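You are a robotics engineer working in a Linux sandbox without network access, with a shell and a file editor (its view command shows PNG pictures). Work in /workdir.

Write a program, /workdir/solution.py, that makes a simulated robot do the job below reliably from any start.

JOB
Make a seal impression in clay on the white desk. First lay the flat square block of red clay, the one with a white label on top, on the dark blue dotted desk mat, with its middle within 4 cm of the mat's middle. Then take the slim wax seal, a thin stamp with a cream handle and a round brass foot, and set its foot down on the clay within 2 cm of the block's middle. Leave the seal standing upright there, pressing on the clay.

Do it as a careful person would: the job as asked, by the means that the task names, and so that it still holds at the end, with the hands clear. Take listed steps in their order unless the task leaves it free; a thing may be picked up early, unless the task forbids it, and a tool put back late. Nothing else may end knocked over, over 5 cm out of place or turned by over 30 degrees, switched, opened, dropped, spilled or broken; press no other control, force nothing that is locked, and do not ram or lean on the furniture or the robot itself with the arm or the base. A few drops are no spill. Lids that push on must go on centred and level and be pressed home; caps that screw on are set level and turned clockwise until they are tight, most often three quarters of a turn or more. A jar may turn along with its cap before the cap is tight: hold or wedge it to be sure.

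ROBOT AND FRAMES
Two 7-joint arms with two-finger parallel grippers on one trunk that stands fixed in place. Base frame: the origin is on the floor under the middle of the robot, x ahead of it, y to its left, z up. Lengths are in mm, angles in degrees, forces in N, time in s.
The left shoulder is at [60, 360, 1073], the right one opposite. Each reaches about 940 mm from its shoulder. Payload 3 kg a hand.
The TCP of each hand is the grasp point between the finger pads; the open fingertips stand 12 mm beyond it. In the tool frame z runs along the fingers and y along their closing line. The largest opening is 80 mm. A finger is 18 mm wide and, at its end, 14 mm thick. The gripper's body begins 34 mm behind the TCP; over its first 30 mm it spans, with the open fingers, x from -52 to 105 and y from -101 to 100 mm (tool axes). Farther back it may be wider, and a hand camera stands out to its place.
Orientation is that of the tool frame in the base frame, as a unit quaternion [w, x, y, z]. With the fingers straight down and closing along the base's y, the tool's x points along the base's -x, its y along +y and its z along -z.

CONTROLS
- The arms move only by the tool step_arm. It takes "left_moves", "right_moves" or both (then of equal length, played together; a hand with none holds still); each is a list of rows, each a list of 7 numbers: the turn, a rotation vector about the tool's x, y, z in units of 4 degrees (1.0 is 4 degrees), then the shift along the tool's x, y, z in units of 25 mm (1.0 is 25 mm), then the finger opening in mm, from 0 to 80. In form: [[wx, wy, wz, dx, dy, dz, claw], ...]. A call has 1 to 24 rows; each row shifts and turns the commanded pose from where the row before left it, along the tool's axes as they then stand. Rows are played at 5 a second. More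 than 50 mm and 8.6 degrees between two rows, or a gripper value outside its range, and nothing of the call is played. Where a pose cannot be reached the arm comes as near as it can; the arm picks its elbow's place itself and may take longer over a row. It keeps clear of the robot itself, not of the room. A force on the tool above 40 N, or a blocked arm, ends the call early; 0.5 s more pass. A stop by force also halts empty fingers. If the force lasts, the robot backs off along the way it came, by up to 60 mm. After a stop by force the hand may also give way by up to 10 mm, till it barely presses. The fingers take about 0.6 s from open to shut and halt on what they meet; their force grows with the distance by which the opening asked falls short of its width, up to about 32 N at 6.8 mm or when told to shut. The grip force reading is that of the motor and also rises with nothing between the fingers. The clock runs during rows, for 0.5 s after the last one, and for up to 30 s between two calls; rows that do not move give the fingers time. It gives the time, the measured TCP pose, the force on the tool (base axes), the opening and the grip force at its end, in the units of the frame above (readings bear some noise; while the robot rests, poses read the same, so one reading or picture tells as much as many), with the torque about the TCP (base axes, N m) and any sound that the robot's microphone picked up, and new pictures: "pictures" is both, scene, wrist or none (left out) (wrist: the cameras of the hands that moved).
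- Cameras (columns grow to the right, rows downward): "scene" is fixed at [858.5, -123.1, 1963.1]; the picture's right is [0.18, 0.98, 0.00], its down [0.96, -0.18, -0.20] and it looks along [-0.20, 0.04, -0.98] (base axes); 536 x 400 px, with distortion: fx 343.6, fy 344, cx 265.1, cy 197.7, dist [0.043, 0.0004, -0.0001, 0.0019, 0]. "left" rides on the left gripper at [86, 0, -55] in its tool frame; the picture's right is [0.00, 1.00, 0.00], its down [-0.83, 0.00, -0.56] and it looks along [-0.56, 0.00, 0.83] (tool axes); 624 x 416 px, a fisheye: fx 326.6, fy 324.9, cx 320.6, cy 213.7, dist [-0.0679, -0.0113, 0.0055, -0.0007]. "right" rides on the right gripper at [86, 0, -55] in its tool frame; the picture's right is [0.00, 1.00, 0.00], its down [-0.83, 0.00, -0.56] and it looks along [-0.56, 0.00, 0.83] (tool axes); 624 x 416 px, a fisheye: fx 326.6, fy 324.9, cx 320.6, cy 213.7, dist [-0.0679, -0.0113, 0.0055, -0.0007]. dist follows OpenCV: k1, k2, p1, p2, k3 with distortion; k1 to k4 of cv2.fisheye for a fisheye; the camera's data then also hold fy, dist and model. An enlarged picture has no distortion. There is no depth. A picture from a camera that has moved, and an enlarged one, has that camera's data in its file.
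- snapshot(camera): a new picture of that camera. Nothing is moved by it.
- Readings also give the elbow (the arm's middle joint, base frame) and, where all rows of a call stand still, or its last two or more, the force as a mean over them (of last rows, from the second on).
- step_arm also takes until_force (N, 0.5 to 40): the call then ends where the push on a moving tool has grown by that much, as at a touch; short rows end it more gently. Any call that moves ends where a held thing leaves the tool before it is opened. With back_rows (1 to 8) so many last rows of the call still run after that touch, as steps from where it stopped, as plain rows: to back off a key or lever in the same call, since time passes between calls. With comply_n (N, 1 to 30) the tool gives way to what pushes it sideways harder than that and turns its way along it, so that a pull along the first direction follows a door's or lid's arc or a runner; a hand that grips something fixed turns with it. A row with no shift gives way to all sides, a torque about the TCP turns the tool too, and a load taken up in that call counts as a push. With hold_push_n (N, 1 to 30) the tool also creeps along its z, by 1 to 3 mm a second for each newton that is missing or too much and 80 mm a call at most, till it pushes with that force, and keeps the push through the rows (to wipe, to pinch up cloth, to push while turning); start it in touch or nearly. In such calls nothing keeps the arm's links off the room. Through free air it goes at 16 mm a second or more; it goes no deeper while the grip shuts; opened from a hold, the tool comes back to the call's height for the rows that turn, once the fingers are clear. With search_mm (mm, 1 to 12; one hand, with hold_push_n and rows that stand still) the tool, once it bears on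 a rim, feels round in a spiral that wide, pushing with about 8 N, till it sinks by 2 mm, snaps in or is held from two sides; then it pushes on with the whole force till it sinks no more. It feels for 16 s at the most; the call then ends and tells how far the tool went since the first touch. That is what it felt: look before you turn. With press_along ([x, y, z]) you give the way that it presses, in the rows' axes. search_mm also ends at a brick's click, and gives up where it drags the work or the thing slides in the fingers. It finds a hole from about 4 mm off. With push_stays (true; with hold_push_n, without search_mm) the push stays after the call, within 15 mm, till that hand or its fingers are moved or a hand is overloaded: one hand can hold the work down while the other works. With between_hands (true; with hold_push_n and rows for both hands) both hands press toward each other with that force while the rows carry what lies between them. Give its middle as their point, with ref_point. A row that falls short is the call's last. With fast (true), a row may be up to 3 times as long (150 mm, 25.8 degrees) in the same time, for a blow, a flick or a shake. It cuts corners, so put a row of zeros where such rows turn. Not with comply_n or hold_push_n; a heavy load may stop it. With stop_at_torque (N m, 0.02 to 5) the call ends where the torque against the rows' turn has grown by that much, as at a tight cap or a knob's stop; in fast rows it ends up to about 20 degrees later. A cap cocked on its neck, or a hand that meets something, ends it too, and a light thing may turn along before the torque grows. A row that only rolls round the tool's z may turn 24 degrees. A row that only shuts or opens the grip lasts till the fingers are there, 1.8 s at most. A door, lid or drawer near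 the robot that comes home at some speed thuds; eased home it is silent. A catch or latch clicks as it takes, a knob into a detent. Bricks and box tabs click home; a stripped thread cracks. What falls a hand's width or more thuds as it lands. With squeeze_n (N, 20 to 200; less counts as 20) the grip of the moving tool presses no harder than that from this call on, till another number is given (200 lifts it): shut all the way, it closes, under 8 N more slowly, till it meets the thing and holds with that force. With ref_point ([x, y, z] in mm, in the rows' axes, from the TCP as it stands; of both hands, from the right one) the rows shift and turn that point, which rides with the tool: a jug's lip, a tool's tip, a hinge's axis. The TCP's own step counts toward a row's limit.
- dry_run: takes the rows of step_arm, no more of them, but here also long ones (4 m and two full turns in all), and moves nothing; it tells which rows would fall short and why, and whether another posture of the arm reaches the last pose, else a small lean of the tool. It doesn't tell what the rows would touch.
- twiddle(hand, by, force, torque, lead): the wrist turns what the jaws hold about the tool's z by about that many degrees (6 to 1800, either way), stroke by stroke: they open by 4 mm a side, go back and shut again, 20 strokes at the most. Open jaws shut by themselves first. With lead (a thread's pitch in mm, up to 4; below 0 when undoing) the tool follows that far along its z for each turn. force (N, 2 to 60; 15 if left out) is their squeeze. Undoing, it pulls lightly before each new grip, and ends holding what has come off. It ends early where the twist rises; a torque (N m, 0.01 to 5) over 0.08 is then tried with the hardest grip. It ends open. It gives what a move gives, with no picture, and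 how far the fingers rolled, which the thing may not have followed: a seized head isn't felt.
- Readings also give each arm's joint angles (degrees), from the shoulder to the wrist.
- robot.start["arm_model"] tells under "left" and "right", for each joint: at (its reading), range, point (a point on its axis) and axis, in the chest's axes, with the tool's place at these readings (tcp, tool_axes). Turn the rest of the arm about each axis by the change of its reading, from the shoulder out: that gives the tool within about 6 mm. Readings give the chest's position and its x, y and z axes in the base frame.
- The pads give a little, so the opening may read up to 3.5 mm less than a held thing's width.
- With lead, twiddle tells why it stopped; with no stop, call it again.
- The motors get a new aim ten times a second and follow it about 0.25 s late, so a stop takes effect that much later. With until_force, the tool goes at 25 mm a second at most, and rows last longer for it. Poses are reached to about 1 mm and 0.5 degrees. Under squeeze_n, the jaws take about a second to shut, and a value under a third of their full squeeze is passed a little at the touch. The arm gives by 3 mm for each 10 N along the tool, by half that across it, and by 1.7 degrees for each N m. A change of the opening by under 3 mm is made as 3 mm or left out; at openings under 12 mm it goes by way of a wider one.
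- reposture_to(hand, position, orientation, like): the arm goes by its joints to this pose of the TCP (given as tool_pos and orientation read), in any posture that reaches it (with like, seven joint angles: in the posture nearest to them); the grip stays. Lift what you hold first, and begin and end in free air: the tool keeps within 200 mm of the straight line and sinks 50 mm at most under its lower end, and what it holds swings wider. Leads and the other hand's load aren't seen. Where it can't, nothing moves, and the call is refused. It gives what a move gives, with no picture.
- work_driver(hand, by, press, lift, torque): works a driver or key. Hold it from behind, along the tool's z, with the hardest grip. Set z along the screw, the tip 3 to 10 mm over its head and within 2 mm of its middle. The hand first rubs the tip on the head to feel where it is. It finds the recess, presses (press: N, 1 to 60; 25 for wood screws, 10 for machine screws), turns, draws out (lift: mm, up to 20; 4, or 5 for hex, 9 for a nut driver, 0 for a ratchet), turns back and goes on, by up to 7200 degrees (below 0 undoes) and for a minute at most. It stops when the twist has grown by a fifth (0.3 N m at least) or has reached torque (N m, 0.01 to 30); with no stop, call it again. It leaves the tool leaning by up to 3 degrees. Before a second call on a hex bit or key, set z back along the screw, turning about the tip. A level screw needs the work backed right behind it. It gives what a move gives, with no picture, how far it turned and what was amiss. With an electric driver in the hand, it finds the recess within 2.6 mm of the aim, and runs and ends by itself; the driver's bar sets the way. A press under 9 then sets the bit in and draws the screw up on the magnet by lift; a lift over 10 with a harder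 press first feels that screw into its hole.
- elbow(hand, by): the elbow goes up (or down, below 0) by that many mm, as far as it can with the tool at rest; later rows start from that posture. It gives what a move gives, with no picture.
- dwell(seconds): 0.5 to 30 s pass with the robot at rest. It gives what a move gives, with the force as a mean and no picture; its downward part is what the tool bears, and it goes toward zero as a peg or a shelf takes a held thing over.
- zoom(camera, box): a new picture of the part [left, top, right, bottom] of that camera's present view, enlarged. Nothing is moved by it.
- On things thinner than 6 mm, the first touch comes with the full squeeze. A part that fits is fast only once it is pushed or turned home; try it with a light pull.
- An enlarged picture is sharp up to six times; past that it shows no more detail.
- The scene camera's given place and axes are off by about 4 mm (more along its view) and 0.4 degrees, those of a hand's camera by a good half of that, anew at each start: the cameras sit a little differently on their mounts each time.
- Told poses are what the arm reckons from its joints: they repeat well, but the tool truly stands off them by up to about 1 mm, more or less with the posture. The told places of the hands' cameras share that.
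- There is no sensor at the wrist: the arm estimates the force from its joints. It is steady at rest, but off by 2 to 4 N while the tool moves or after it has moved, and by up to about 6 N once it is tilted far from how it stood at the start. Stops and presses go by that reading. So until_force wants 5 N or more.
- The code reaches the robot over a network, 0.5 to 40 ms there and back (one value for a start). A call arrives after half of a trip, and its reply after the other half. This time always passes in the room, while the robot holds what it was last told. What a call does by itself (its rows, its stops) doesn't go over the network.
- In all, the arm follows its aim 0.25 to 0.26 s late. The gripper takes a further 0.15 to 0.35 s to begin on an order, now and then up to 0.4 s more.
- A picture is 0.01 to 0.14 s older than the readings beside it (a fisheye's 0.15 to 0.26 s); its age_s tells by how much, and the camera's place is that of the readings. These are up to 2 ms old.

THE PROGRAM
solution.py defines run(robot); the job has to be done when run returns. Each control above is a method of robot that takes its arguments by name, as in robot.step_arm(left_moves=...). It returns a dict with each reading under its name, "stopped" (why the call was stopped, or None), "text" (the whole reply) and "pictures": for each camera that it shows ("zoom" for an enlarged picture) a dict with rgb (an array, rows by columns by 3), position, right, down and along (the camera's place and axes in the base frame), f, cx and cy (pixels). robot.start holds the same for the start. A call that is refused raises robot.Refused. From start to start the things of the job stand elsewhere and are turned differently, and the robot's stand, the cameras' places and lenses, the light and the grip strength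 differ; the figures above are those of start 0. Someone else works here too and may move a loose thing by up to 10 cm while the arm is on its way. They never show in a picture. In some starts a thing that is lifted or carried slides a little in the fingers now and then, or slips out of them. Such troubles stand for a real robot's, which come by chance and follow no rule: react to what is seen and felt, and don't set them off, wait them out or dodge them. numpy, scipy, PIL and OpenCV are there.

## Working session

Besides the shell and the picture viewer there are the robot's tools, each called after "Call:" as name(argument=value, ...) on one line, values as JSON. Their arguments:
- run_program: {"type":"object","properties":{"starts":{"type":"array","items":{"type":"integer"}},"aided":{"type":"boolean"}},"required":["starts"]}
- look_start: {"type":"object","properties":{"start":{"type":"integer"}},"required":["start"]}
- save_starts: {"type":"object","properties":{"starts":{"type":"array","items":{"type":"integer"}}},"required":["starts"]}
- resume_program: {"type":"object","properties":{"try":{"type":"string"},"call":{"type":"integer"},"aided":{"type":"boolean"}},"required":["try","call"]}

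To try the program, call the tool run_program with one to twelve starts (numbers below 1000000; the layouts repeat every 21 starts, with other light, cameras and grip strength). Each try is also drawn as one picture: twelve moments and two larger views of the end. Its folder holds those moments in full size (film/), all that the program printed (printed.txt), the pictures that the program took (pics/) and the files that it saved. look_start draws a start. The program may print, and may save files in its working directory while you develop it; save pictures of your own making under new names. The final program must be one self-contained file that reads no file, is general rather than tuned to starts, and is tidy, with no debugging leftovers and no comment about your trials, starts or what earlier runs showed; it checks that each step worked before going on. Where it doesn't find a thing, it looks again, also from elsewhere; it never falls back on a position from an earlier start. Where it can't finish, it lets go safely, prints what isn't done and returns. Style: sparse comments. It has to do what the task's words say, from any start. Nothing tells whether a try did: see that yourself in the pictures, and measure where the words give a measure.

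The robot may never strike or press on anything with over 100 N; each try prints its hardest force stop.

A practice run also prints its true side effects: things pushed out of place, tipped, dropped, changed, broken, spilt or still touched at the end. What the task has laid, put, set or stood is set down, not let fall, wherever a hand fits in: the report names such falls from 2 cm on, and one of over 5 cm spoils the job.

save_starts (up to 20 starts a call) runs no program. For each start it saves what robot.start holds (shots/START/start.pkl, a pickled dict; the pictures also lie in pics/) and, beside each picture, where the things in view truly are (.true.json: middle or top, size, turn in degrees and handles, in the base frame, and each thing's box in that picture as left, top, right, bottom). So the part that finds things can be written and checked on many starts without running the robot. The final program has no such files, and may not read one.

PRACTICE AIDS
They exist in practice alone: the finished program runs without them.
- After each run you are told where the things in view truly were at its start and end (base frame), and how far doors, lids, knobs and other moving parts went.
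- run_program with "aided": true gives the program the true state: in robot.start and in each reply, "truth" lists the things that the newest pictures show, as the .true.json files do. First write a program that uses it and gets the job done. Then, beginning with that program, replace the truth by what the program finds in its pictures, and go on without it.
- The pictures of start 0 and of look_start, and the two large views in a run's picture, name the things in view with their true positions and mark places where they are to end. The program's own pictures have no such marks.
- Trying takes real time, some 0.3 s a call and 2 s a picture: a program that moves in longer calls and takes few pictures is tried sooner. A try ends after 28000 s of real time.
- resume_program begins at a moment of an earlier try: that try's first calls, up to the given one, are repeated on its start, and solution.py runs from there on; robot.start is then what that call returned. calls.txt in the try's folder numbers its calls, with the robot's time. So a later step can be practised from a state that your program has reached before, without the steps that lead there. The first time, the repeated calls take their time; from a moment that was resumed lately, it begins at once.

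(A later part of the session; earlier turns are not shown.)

```bash
cd /workdir; ls; cat build.sh; wc -l src/*; cat src/p1_head.py src/p2_vision.py
```

```text
aided1.py
build.sh
dev_log.py
dev_survey.py
geo.py
handview.py
mont.py
moves.py
pics
plot.py
prog.py
reach.py
runs
shots
solution.py
src
start0
summ.py
sweep.py
t_clay.py
t_keep.py
t_mat.py
t_room.py
t_scene.py
t_seal.py
t_show.py
t_stereo.py
t_wb.py
tile.py
view
cd /workdir; cat src/p*.py > prog.py
   71 src/p1_head.py
  270 src/p2_vision.py
  143 src/p3_arm.py
   83 src/p4_room.py
   79 src/p5_plans.py
  364 src/p6_job.py
 1010 total
"""Lay the clay block on the middle of the desk mat, then stand the wax seal on the clay.

A hand pose is [x, y, z, yaw, lean, roll]: yaw is the bearing of the hand's camera side and
lean raises that side, so that the fingers point forward along the bearing.
"""
from collections import namedtuple
from heapq import heappop, heappush
from itertools import chain, islice, product

import cv2
import numpy as np
from scipy import ndimage, optimize
from scipy.spatial import cKDTree
from scipy.spatial.transform import Rotation

DESK = 750.0
MAT_SIZE, MAT_THICK = np.array([294.0, 584.0]), 3.0
CLAY_SIDE, CLAY_THICK = 56.0, 16.0
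FOOT_RADIUS, FOOT_THICK = 12.0, 8.0
HANDLE = np.array([[23, 6.5], [40, 6.2], [66, 11.0], [76, 9.0]])  # height, radius
SEAL_GRIP = 64.0  # from the foot to the handle's thickest part
OPEN, SQUEEZE = 80.0, 30
UP = np.array([0.0, 0.0, 1.0])

Slab = namedtuple("Slab", "middle yaw")  # middle of the underside
Seal = namedtuple("Seal", "foot axis")  # middle of the foot's face, way to the handle


class Setback(Exception):
    """A step went wrong; the job is taken up again from a fresh look."""


def unit(v):
    return v / np.maximum(np.linalg.norm(v, axis=-1, keepdims=True), 1e-9)


def heading(degrees):
    a = np.radians(degrees)
    return np.stack([np.cos(a), np.sin(a), np.zeros_like(a)], -1)


def bearing(v):
    return np.degrees(np.arctan2(v[..., 1], v[..., 0]))


def wrap(angle, period=360):
    return (angle + period / 2) % period - period / 2


def apart(a, b):
    return np.linalg.norm((np.asarray(a) - b)[..., :2], axis=-1)


def ramp(x, low, high):
    return np.clip((x - low) / (high - low), 0, 1)


def grid(*axes):
    return np.array(list(product(*axes)), float)


def over_mat(mat, points, margin=0.0):
    d = points - mat.middle
    return ((np.abs(d @ heading(mat.yaw)) < MAT_SIZE[0] / 2 + margin)
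            & (np.abs(d @ heading(mat.yaw + 90)) < MAT_SIZE[1] / 2 + margin))




def level_at(mat, point):
    return DESK + MAT_THICK * over_mat(mat, point)
# ---------------------------------------------------------------- pictures

class View:
    """A white-balanced picture and its camera."""

    def __init__(self, rgb, position, axes, focal, centre, dist=None, fisheye=False):
        self.rgb, self.position, self.axes = rgb, position, axes
        self.focal, self.centre, self.dist, self.fisheye = focal, centre, dist, fisheye

    @classmethod
    def of(cls, picture):
        rgb = picture["rgb"].astype(np.float32)
        pixels = rgb[::3, ::3].reshape(-1, 3)
        pale = pixels[pixels.min(1) >= 0.68 * pixels.max(1)]
        if len(pale) > 100:
            white = np.median(pale[pale.sum(1) >= np.percentile(pale.sum(1), 90)], 0)
            rgb *= 200 / np.maximum(white, 40)
        axes = np.array([picture[k] for k in ("right", "down", "along")], float)
        focal = np.array([picture["f"], picture.get("fy", picture["f"])])
        return cls(rgb, np.array(picture["position"], float), axes, focal,
                   np.array([picture["cx"], picture["cy"]]), picture.get("dist"),
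                   picture.get("model") == "fisheye")

    def project(self, points):
        x, y, z = np.moveaxis((points - self.position) @ self.axes.T, -1, 0)
        k = self.dist
        if self.fisheye:
            r = np.maximum(np.hypot(x, y), 1e-9)
            t = np.minimum(np.arctan2(r, z), 1.4)
            scale = t * np.polyval([k[3], k[2], k[1], k[0], 1], t * t) / r
            a, b = x * scale, y * scale
        else:
            a, b = x / np.maximum(z, 1e-6), y / np.maximum(z, 1e-6)
            if k is not None:
                r2 = a * a + b * b
                g = np.polyval([k[4], k[1], k[0], 1], r2)
                a, b = (a * g + 2 * k[2] * a * b + k[3] * (r2 + 2 * a * a),
                        b * g + 2 * k[3] * a * b + k[2] * (r2 + 2 * b * b))
        return np.stack([a, b], -1) * self.focal + self.centre

    def rays(self, pixels):
        flat = (np.asarray(pixels, float) - self.centre) / self.focal
        if self.dist is not None:
            undistort = cv2.fisheye.undistortPoints if self.fisheye else cv2.undistortPoints
            flat = undistort(flat.reshape(-1, 1, 2), np.eye(3), np.array(self.dist, float)).reshape(flat.shape)
        return flat @ self.axes[:2] + self.axes[2]

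    def on_level(self, pixels, z):
        rays = self.rays(pixels)
        return self.position + rays * ((z - self.position[2]) / np.minimum(rays[..., 2], -1e-6))[..., None]

    def sample(self, points, image=None):
        """The image at a 2-D array of points in space; zero outside the picture."""
        at = self.project(points).astype(np.float32)
        return cv2.remap(self.rgb if image is None else image, at, None, cv2.INTER_LINEAR)

    def mm_per_pixel(self, point):
        return np.linalg.norm(point - self.position) / self.focal[0]

    def facing(self, point, focal, size):
        """The same picture as a plain pinhole camera turned toward the point would take it."""
        along = unit(point - self.position)
        down = unit(np.cross(along, self.axes[0]))
        out = View(None, self.position, np.array([np.cross(down, along), down, along]),
                   np.array([focal, focal]), (np.array(size) - 1) / 2)
        out.rgb = self.sample(self.position + 100 * out.rays(pixel_grid(size)))
        return out


def pixel_grid(size):
    return np.stack(np.meshgrid(np.arange(size[0]), np.arange(size[1])), -1)


def disc(diameter):
    n = int(diameter) // 2 * 2 + 1
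    return cv2.getStructuringElement(cv2.MORPH_ELLIPSE, (n, n))


def is_red(rgb):
    r, g, b = np.moveaxis(rgb, -1, 0)
    return (r - np.maximum(g, b) > 0.45 * r + 5) & (g - b < 0.13 * r)


def brassiness(rgb):
    r, g, b = np.moveaxis(rgb, -1, 0)
    return (ramp((g - b) / (r + 15), 0.2, 0.36) * (r > 0.97 * g)).astype(np.float32)


def blobs(view, mask, z):
    """Place on the level z and visible area (mm2) of each patch of the mask."""
    _, _, stats, middles = cv2.connectedComponentsWithStats(mask.astype(np.uint8))
    for area, middle in zip(stats[1:, cv2.CC_STAT_AREA], middles[1:]):
        if area >= 4:
            place = view.on_level(middle, z)
            yield place, area * view.mm_per_pixel(place) ** 2


def on_desk(place):
    return 350 < place[0] < 1150 and abs(place[1]) < 900


def climb(score, tries, steps):
    """Best score and parameters, searched from the tries on in ever finer steps."""
    for scale in (1, 0.5, 0.25, 0.125, 0):
        scores = score(tries)
        order = np.argsort(-scores)[:6]
        best = scores[order[0]], tries[order[0]]
        tries = (tries[order, None] + scale * grid(*[(-s, 0, s) for s in steps])).reshape(-1, len(steps))
    return best


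def find_mat(view):
    """The mat, or None if too little of its outline shows."""
    ground = cv2.morphologyEx(cv2.GaussianBlur(view.rgb, (0, 0), 0.7), cv2.MORPH_OPEN, disc(7))
    r, g, b = np.moveaxis(ground, -1, 0)
    blue = (b > 1.08 * g) & (b > 1.1 * r) & (b - g > 0.9 * (g - r)) & (g < 145)
    blue = cv2.morphologyEx(blue.astype(np.uint8), cv2.MORPH_OPEN, disc(5))
    patches = [p for p, area in blobs(view, blue, DESK) if area > 0.4 * MAT_SIZE.prod() and on_desk(p)]
    if not patches:
        return None
    blue = cv2.GaussianBlur(blue.astype(np.float32), (0, 0), 1.5)
    run = np.linspace(-0.95, 0.95, 16)
    border = np.concatenate([grid((-1, 1), run), grid((-1, 1), run)[:, ::-1]])

    def sides(p):
        axes = np.stack([heading(p[:, 2]), heading(p[:, 2] + 90)], 1)
        middles = np.c_[p[:, :2], np.full(len(p), DESK + MAT_THICK)][:, None]
        steps = [np.sign(inset) * view.sample(middles + border * (MAT_SIZE / 2 - inset) @ axes, blue)
                 for inset in (4, 14, -4, -14)]
        return np.sum(steps, 0).reshape(len(p), 4, -1).mean(-1) / 2

    shifts = np.arange(-64, 65, 16.0)
    tries = np.concatenate([grid(p[0] + shifts, p[1] + shifts, np.arange(-90, 90, 3.0)) for p in patches])
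    _, best = climb(lambda p: sides(p).sum(1), tries, (8, 8, 1.5))
    shown = sides(best[None])[0]
    if shown.min() < 0.15 or shown.mean() < 0.5:
        return None
    return Slab(np.array([*best[:2], DESK]), best[2])


def clay_corners(middle, yaw):
    half, bevel = CLAY_SIDE / 2, 2.0
    local = np.concatenate([grid((-a, a), (-b, b), (1.0, CLAY_THICK - 1.0))
                            for a, b in ((half, half - bevel), (half - bevel, half))])
    return middle + local @ np.array([heading(yaw), heading(yaw + 90), UP])


def fit_clay(view, seed, level):
    """Match the block's outline to the red patch at the seed; returns (misfit in mm, block)."""
    step = 0.6
    local = view.facing(seed, np.linalg.norm(seed - view.position) / step, (260, 260))
    red = cv2.morphologyEx(is_red(local.rgb).astype(np.uint8), cv2.MORPH_OPEN, disc(3))
    _, labels = cv2.connectedComponents(cv2.dilate(red, disc(30 / step)))
    rows, columns = np.nonzero(red)
    if len(rows) < 600:
        return np.inf, None
    nearest = np.argmin(np.hypot(rows - 130, columns - 130))
    mine = labels[rows, columns] == labels[rows[nearest], columns[nearest]]
    hull = cv2.convexHull(np.stack([columns[mine], rows[mine]], -1).astype(np.int32))[:, 0]
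    inside = cv2.fillConvexPoly(np.zeros_like(red), hull, 1) > 0
    label = (local.rgb.min(-1) > 0.6 * local.rgb.max(-1)) & (local.rgb.max(-1) > 70)
    if not (0.35 < red[inside].mean() < 0.93 and label[inside].mean() > 0.08):
        return np.inf, None
    ways = heading(np.arange(0, 360, 10.0))[:, :2].T
    seen = (hull @ ways).max(0)

    def block(p):
        return Slab(np.array([p[0], p[1], level]), wrap(p[2], 90))

    def misfit(p):
        outline = (local.project(clay_corners(*block(p))) @ ways).max(0)
        return np.r_[(outline - seen) * step + p[3], p[3]]

    start = local.on_level((hull.min(0) + hull.max(0)) / 2, level + CLAY_THICK / 2)
    fit = min((optimize.least_squares(misfit, [*start[:2], yaw, 0], loss="soft_l1")
               for yaw in (0, 30, 60)), key=lambda f: f.cost)
    return np.abs(fit.fun).mean(), block(fit.x)


def find_clay(view, mat, near=None):
    patches = [p for p, area in blobs(view, is_red(view.rgb), DESK + CLAY_THICK)
               if 120 < area < 6000 and on_desk(p) and (near is None or apart(p, near) < 170)]
    fits = [fit_clay(view, p, level_at(mat, p)) for p in patches]
    misfit, clay = min(fits, key=lambda f: f[0], default=(np.inf, None))
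    if clay is None or misfit > 1.2 + 0.35 * view.mm_per_pixel(clay.middle):
        return None
    return clay


def seal_scores(view, feet, axes):
    """How well the handle's outline and the brass foot of each supposed seal show in the view."""
    feet, axes = feet[:, None], axes[:, None]
    sight = unit(feet + FOOT_THICK * axes - view.position)
    slant = (axes * sight).sum(-1, keepdims=True)
    side = unit(np.cross(axes, sight))
    front, onward = unit(slant * axes - sight), unit(axes - slant * sight)
    gap = max(1.2, 1.5 * view.mm_per_pixel(feet[0, 0]))

    heights = np.arange(26.0, 75.0, 4.0)[:, None]
    radii, stations = np.interp(heights, *HANDLE.T), feet + heights * axes
    turn = np.radians(np.arange(-60, 61, 30))[:, None]
    dome = np.sin(turn) * side + np.cos(turn) * onward
    outline = np.concatenate([stations + radii * side, stations - radii * side, feet + 69 * axes + 11 * dome], 1)
    outward = np.concatenate([side + 0 * stations, -side + 0 * stations, dome], 1)
    inner, outer = (view.sample(outline + s * gap * outward) for s in (-1, 1))
    step = (inner - outer) / (inner + outer + 30).mean(-1, keepdims=True)
    contrast = np.abs(step.mean(-1)) + 2 * np.abs(step[..., 0] - step[..., 2])
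    pale = ramp(inner.min(-1) / (inner.max(-1) + 1), 0.45, 0.65) * (inner[..., 2] < 1.15 * inner[..., 0])
    edges = (pale * contrast / (contrast + 0.06)).mean(1)

    # The foot's side mirrors what it stands on, so its face counts for more.
    turn = np.radians(np.arange(15, 360, 30))[:, None]
    ring, near = np.sin(turn) * side + np.cos(turn) * front, np.cos(turn) > 0
    face = np.where(slant < 0, FOOT_THICK, 0)
    rim = np.where(near, FOOT_THICK - face, face) * axes + FOOT_RADIUS * ring
    normal = unit(ring - sight * (ring * sight).sum(-1, keepdims=True))
    within = np.concatenate([face * axes + r * ring for r in (FOOT_RADIUS - gap, 7)]
                            + [FOOT_THICK / 2 * axes + FOOT_RADIUS * ring[:, near[:, 0]], [[12], [18]] * axes], 1)
    beyond = np.concatenate([rim + d * normal for d in (gap, 2 * gap + 1.5)], 1)
    to_handle = within[:, :, None] - (stations - feet)[:, None, ::2]
    off_sight = np.linalg.norm(np.cross(to_handle, sight[:, None]), axis=-1)
    shown = (off_sight > radii[::2, 0]).all(-1) | (slant[..., 0] > -0.8)
    weights = shown * np.r_[np.ones(24), np.full(6, 0.7), 1, 1] + 1e-3
    brass = brassiness(view.rgb)
    return (edges + np.average(view.sample(feet + within, brass), 1, weights)
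            - view.sample(feet + beyond, brass).mean(1))


def fit_seal(view, build, tries, steps):
    """Search the parameters that build() turns into feet and axes; returns (score, seal)."""
    score, best = climb(lambda p: seal_scores(view, *build(p)), tries, steps)
    feet, axes = build(best[None])
    return score, Seal(feet[0], axes[0])


def find_seal(view, mat, clay, near=None):
    """The seal, standing or lying, on the desk, the mat or the clay."""
    fits = []
    for spot, area in blobs(view, brassiness(view.rgb) > 0.6, DESK + FOOT_THICK):
        if not (60 < area < 1300 and on_desk(spot)) or (near is not None and apart(spot, near) > 170):
            continue
        pixel = view.project(spot)
        level = level_at(mat, spot)
        top = clay.middle[2] + CLAY_THICK
        offset = apart(view.on_level(pixel, top + FOOT_THICK), clay.middle)
        for z in [top] * int(offset < 42) + [level] * int(offset > 20):
            base = view.on_level(pixel, z + FOOT_THICK) - FOOT_THICK * UP
            shifts = np.arange(-10, 11, 2.0)
            fits.append(fit_seal(view, lambda p: (base + np.pad(p, ((0, 0), (0, 1))), UP + 0 * p[:, :1]),
                                 grid(shifts, shifts), (1, 1)))
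        base = view.on_level(pixel, level + FOOT_RADIUS)
        shifts = np.arange(-7.5, 8, 2.5)
        fits.append(fit_seal(view, lambda p: (base + p * [1, 1, 0] - 6 * heading(p[:, 2]), heading(p[:, 2])),
                             grid(shifts, shifts, np.arange(0, 360, 4.0)), (1.2, 1.2, 2)))
    score, seal = max(fits, key=lambda f: f[0], default=(0, None))
    return seal if score > 0.95 else None




def find_held_seal(view, grip, level=None):
    """The seal hanging from the grip; level is the height of its foot, where that is known."""
    def build(p):
        feet = grip + p
        return feet, unit(grip - feet)

    shifts = np.arange(-39, 40, 3.0)
    drops = -SEAL_GRIP + np.arange(-9, 7, 3.0) if level is None else [level - grip[2]]
    score, seal = fit_seal(view, build, grid(shifts, shifts, drops), (1.5, 1.5, 1.5 * (level is None)))
    return seal if score > 0.7 else None
```

```bash
cd /workdir; cat src/p3_arm.py src/p4_room.py src/p5_plans.py
```

```text
# ---------------------------------------------------------------- arms

def frames(poses):
    """The tool's axes, as columns, for each pose."""
    angles = poses[..., 3:] * [1, -1, 1] + [0, 0, 180]
    matrices = Rotation.from_euler("ZYX", angles.reshape(-1, 3), degrees=True).as_matrix()
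    return matrices.reshape(*angles.shape, 3)


def angles_of(rotation, near_yaw):
    yaw, pitch, roll = rotation.as_euler("ZYX", degrees=True)
    return np.array([near_yaw + wrap(yaw - near_yaw), -pitch, wrap(roll - 180)])


def shifted(poses, by):
    return poses + np.concatenate([by, np.zeros_like(by)], -1)


def placing(poses, point):
    """Hand poses that bring a point of the tool frame to where the given poses have the TCP."""
    return shifted(poses, -frames(poses) @ point)


def path(stops, step, turn=7.5):
    poses = [stops[0]]
    for a, b in zip(stops, stops[1:]):
        count = max(np.linalg.norm((b - a)[:3]) / step, np.linalg.norm((b - a)[3:]) / turn, 1)
        poses.extend(np.linspace(a, b, int(np.ceil(count)) + 1)[1:])
    return np.array(poses)


def hand_boxes(opening):
    """Fingers, body, side box, camera, flange lug and wrist, as boxes in the tool frame."""
    w = opening / 2
    finger = np.array([[[-10, w, -2], [10, w + 14, 12]], [[-10, w, -16], [10, w + 22, -2]],
                       [[-11, w, -34], [11, w + 29, -16]]])
    rest = [[[-22, -103, -110], [24, 103, -34]], [[-54, -16, -84], [-22, 16, -42]],
            [[24, -16, -85], [112, 16, -47]], [[-20, 46, -155], [20, 93, -115]],
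            [[-50, -50, -290], [50, 50, -110]]]
    return np.concatenate([finger, finger * [1, -1, 1], rest])


def box_skin(box, spacing=13):
    points = grid(*[np.linspace(a, b, int(np.ceil(abs(b - a) / spacing)) + 1) for a, b in box.T])
    return points[np.isclose(points[:, None], box).any((1, 2))]


def hand_skin(opening):
    return np.concatenate([box_skin(box) for box in hand_boxes(opening)])


class Arm:
    def __init__(self, robot, side):
        self.robot, self.side = robot, side
        self.sign = 1 if side == "left" else -1
        self.shoulder = np.array(robot.start["chest position"]) + [60, 360 * self.sign, 0]
        self.camera_ahead = 180 - 180 * self.sign  # the yaw for it that the wrist can roll to
        self.camera_error = None
        self.claw = OPEN
        self.pose = np.array([0, 0, 0, 180.0, 0, 0])
        self.read(robot.start)

    def read(self, reply):
        w, x, y, z = reply[self.side + "_orientation"]
        angles = angles_of(Rotation.from_quat([x, y, z, w]), self.pose[3])
        self.pose = np.r_[reply[self.side + "_tool_pos"], angles]
        self.width = reply[self.side + "_grip_width"]
        return reply

    def play(self, rows, **options):
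        return self.read(self.robot.step_arm(**{self.side + "_moves": rows}, **options))

    def rows(self, poses):
        back = frames(poses[:-1]).transpose(0, 2, 1)
        turns = Rotation.from_matrix(back @ frames(poses[1:])).as_rotvec(degrees=True)
        shifts = (back @ np.diff(poses[:, :3], axis=0)[..., None])[..., 0]
        return np.c_[turns / 4, shifts / 25, np.full(len(turns), self.claw)].tolist()

    def move(self, *stops, step=35, touch=None):
        """Go through the stops; with touch (N), tells whether a touch ended the move."""
        poses = path([self.pose, *stops], step)
        options = {"until_force": touch} if touch else {}
        for k in range(0, len(poses) - 1, 24):
            stopped = self.play(self.rows(poses[k:k + 25]), **options)["stopped"]
            if stopped and touch:
                return True
            if stopped:
                raise Setback(f"the {self.side} arm was {stopped}")
        if np.linalg.norm((self.pose - poses[-1])[:3]) > 12:
            raise Setback(f"the {self.side} arm fell short")
        return False

    def feel(self, goal, force=6):
        """Creep to the goal; tells whether something bars the way, which takes two touches at one height."""
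        last = np.inf
        for _ in range(4):
            if not self.move(goal, step=5, touch=force):
                return False
            if last - self.pose[2] < 2:
                break
            last = self.pose[2]
        return True

    def grip(self, opening):
        self.claw = opening
        self.play([[0, 0, 0, 0, 0, 0, opening]] * 2, squeeze_n=SQUEEZE)

    def holds(self):
        return self.claw == 0 and self.width > 7

    def look(self):
        """A picture taken at rest, with the hand itself and the lens's rim blacked out."""
        view = View.of(self.play([[0, 0, 0, 0, 0, 0, self.claw]] * 2, pictures="wrist")["pictures"][self.side])
        frame, pixels = frames(self.pose), pixel_grid(view.rgb.shape[1::-1])
        eye, rays = (view.position - self.pose[:3]) @ frame, view.rays(pixels) @ frame + 1e-9
        hidden = np.linalg.norm(pixels - view.centre, axis=-1) > view.rgb.shape[1] / 2
        for box in hand_boxes(self.width)[:7]:
            crossings = (box[:, None, None] - eye) / rays
            hidden |= crossings.min(0).max(-1).clip(0) < crossings.max(0).min(-1)
        view.rgb = np.maximum(view.rgb, 1) * (cv2.dilate(np.uint8(hidden), disc(9)) == 0)[..., None]
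        if self.camera_error is not None:
            view.position -= frame @ self.camera_error
        return view

    def outward(self, points):
        return bearing(points[..., :3] - self.shoulder)

    def raised(self, poses, up, back=0.0):
        return shifted(poses, up * UP - back * heading(self.outward(poses)))

    def may_reach(self, poses):
        """A quick estimate from the arm's stretch and the roll of its wrist."""
        along = frames(poses)[..., 2]
        home = self.shoulder - (poses[..., :3] - 207 * along)
        wrist = 88 * unit(home - along * (home * along).sum(-1, keepdims=True))
        roll = poses[..., 3] - self.outward(poses) - 180 + 45 * self.sign
        return (np.linalg.norm(home - wrist, axis=-1) < 712) & (np.abs(roll) < 164)

    def reaches(self, stops):
        rows = self.rows(path([self.pose, *stops], 200, 45))
        return "every row is in reach" in self.robot.dry_run(**{self.side + "_moves": rows})["text"]


# ---------------------------------------------------------------- obstacles

def edge_points(views, target):
    """Places of the edges that the first view shows, from their parallax in the other views."""
    focal, size, window = 220.0, (640, 470), (7, 7)
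    way = target - views[0].position
    flats = [v.facing(v.position + way, focal, size) for v in views]
    first = flats[0]
    shades = [np.sqrt(flat.rgb.mean(-1) + 8) for flat in flats]
    details = [cv2.GaussianBlur(s, (0, 0), 0.8) - cv2.GaussianBlur(s, (0, 0), 2.5) for s in shades]
    usable = [cv2.erode(np.uint8(flat.rgb.max(-1) > 0), disc(13)) for flat in flats]
    edges = cv2.Canny(np.uint8(cv2.GaussianBlur(first.rgb, (0, 0), 0.9).clip(0, 255)), 12, 30, L2gradient=True)
    rows, columns = np.nonzero(edges * usable[0])

    def local(a, b):
        return cv2.blur(a * b, window)[rows, columns]

    nearness = np.linspace(1 / 2000, 1 / 140, 115)
    own = local(details[0], details[0])
    score = np.zeros((len(nearness), len(rows)))
    for k, (n, near) in product(range(1, len(flats)), enumerate(nearness)):
        x, y, z = first.axes @ (first.position - flats[k].position) * near
        warp = np.c_[np.eye(2), first.centre * z + focal * np.array([x, y])] / (1 + z)
        other, seen = (cv2.warpAffine(image[k], warp, size, flags=cv2.INTER_LINEAR | cv2.WARP_INVERSE_MAP)
                       for image in (details, usable))
        alike = local(details[0], other) / np.sqrt(own * local(other, other) + 1e-8)
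        score[n] += np.where(seen[rows, columns], alike, 0.6) / (len(flats) - 1)
    steps = np.arange(len(nearness))
    best = score.argmax(0).clip(1, steps[-2])
    before, peak, after = (score[best + d, np.arange(len(best))] for d in (-1, 0, 1))
    rival = np.where(np.abs(steps[:, None] - best) > 4, score, -1).max(0)
    sure = (peak > 0.78) & (peak - rival > 0.08) & (best > 1) & (best < steps[-2])
    exact = best + 0.5 * (before - after) / np.minimum(before - 2 * peak + after, -1e-6)
    return (first.position + first.rays(np.c_[columns, rows]) / np.interp(exact, steps, nearness)[:, None])[sure]


def obstacle_points(views, mat, clay):
    """Points that fill the things around the clay, from views taken a little apart."""
    clouds = []
    for k, view in enumerate(views):
        points = edge_points(views[k:] + views[:k], clay.middle + 80 * UP)
        on_mat = over_mat(mat, view.on_level(view.project(points), DESK), -18)
        dots = points[on_mat & (np.abs(points[:, 2] - DESK) < 30), 2]
        scale = 1.0
        if len(dots) > 30:
            scale = (view.position[2] - DESK - MAT_THICK) / (view.position[2] - np.median(dots))
        clouds.append(view.position + (points[~on_mat] - view.position) * scale)
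    points = np.concatenate(clouds)
    votes = sum(cKDTree(cloud).query(points)[0] < 7 for cloud in clouds)
    from_clay = np.abs((points - clay.middle) @ heading(clay.yaw + np.array([0, 90])).T).max(1)
    points = points[(votes >= 3) & (points[:, 2] > DESK + np.where(from_clay < 40, 35, 13))]
    crowd = cKDTree(points).query_ball_point(points, 10, return_length=True)
    low = points[:, 2] < DESK + 40

    # Flat things show only their edges, so they are taken to go on behind them.
    rims = points[low & (crowd > 20)]
    flat = (rims + np.arange(0, 100, 5)[:, None, None] * heading(bearing(rims - clay.middle))).reshape(-1, 3)
    return np.concatenate([points[~low & (crowd > 6)], flat[~over_mat(mat, flat, -5)]])


class Room:
    """How far each place over the desk is from the nearest thing."""
    CELL, CORNER, SHAPE = 6.0, np.array([380.0, -900.0, DESK]), (135, 300, 75)
    HANGING = 200

    def __init__(self, points=np.empty((0, 3))):
        cells = np.round((points - self.CORNER) / self.CELL).astype(int)
        seen = np.zeros(self.SHAPE, bool)
        seen[tuple(cells[((cells >= 0) & (cells < self.SHAPE)).all(1)].T)] = True
        high = np.arange(self.SHAPE[2]) * self.CELL > self.HANGING
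        standing = np.logical_or.accumulate((seen & ~high)[..., ::-1], 2)[..., ::-1]
        solid = standing | np.logical_or.accumulate(seen & high, 2)
        self.distance = ndimage.distance_transform_edt(~solid) * self.CELL if solid.any() else solid + 99.0

    def clearance(self, points):
        cells = np.moveaxis((points - self.CORNER) / self.CELL, -1, 0)
        return ndimage.map_coordinates(self.distance, cells, order=1, mode="nearest")

    def around(self, poses, skin):
        """The least clearance of these points of the tool frame, for each pose."""
        return self.clearance(skin @ np.swapaxes(frames(poses), -1, -2) + poses[..., None, :3]).min(-1)


# ---------------------------------------------------------------- plans

HAND = hand_skin(OPEN)


def clay_skin(clay):
    half = CLAY_SIDE / 2
    skin = box_skin(np.array([[-half, -half, 0], [half, half, CLAY_THICK]]))
    return clay.middle + skin @ np.array([heading(clay.yaw), heading(clay.yaw + 90), UP])


def tip_drop(lean):
    """How far the fingertips' lowest edge is under the TCP."""
    return 12 * np.cos(np.radians(lean)) + 9 * np.abs(np.sin(np.radians(lean)))


def coming_down(arm, poses):
    """Each pose with a place to look from and a place just above it before it."""
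    return np.stack([arm.raised(poses, 100, 55), arm.raised(poses, 38, 10), poses], 1)


def clay_grasps(arm, clay):
    """Ways to take the block by two sides, with their costs; leaning gives reach."""
    face, askew, lean, short = grid((-90, 0, 90), range(-15, 16, 5), range(6, 47, 4), (0, 6, 12)).T
    ahead = arm.camera_ahead + arm.outward(clay.middle)
    yaw = ahead + wrap(clay.yaw - ahead, 90) + face + askew
    places = clay.middle - short[:, None] * heading(yaw) + (3.5 + tip_drop(lean))[:, None] * UP
    costs = np.abs(askew) + 0.4 * np.abs(lean - 22) + 0.5 * short + 0.08 * np.abs(yaw - ahead)
    return coming_down(arm, np.c_[places, yaw, lean, 0 * yaw]), costs


def clay_slides(arm, clay, shift):
    """Ways to slide the block by the shift with one fingertip on its top."""
    finger, turn, lean, roll, short = grid((-1, 1), range(-60, 61, 12), range(10, 59, 8), (0, 12), (0, 10, 19)).T
    outward = arm.outward(clay.middle)
    spots = clay.middle + CLAY_THICK * UP - short[:, None] * heading(outward)
    poses = np.c_[spots, arm.camera_ahead + outward + turn, lean, finger * roll]
    tips = np.c_[np.full(len(lean), -9), finger * (47 + roll / 2), np.full(len(lean), 12)]
    poses = shifted(poses, -(frames(poses) @ tips[..., None])[..., 0])
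    plans = np.concatenate([coming_down(arm, poses), shifted(poses, shift)[:, None]], 1)
    return plans, 0.3 * np.abs(lean - 26) + 0.1 * np.abs(turn) + 0.3 * roll + 0.6 * short


def seal_grasps(arm, seal):
    """Ways to take the seal by its handle; a lying one is taken so that it can be stood up."""
    knob = seal.foot + SEAL_GRIP * seal.axis
    behind = 180 + arm.outward(knob)
    if seal.axis[2] > 0.9:
        turn, lean = grid(range(-90, 91, 15), (-35, -25, -15, -5)).T
        yaw, places = behind + turn, np.tile(knob, (len(turn), 1))
        costs = 0.2 * np.abs(turn) + 0.5 * np.abs(lean + 15)
    else:
        turn, lean = grid((-360, 0, 360), (-24, -18, 34, 39)).T
        yaw = behind + wrap(bearing(seal.axis) + 180 * (lean > 0) - behind) + turn
        places = knob + (2.5 - FOOT_RADIUS + tip_drop(lean))[:, None] * UP
        costs = 0.02 * np.abs(yaw - behind) + np.where(lean > 0, 39 - lean, 34 + lean)
    return coming_down(arm, np.c_[places, yaw, lean, 0 * yaw]), costs


def uprighted(arm, seal):
    """The hand's angles with which the held seal would be upright."""
    way = np.cross(seal.axis, UP)
    turn = Rotation.from_rotvec(unit(way) * np.arccos(seal.axis[2].clip(-1, 1)))
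    return angles_of(turn * Rotation.from_matrix(frames(arm.pose)), arm.pose[3])


def ranked(room, arm, plans, costs, skin=HAND, margin=8):
    """The plans that seem in reach and stay clear, cheapest first; a near miss adds to the cost."""
    queue = sorted((cost, False, k) for k, cost in enumerate(costs))
    while queue:
        cost, checked, k = heappop(queue)
        if checked:
            yield cost, plans[k]
        elif arm.may_reach(plans[k][1:]).all():
            gaps = room.around(path(plans[k], 15), skin)
            if gaps.min() >= margin:
                heappush(queue, (cost + np.mean(np.maximum(30 - gaps, 0) ** 2) / 6, True, k))
```

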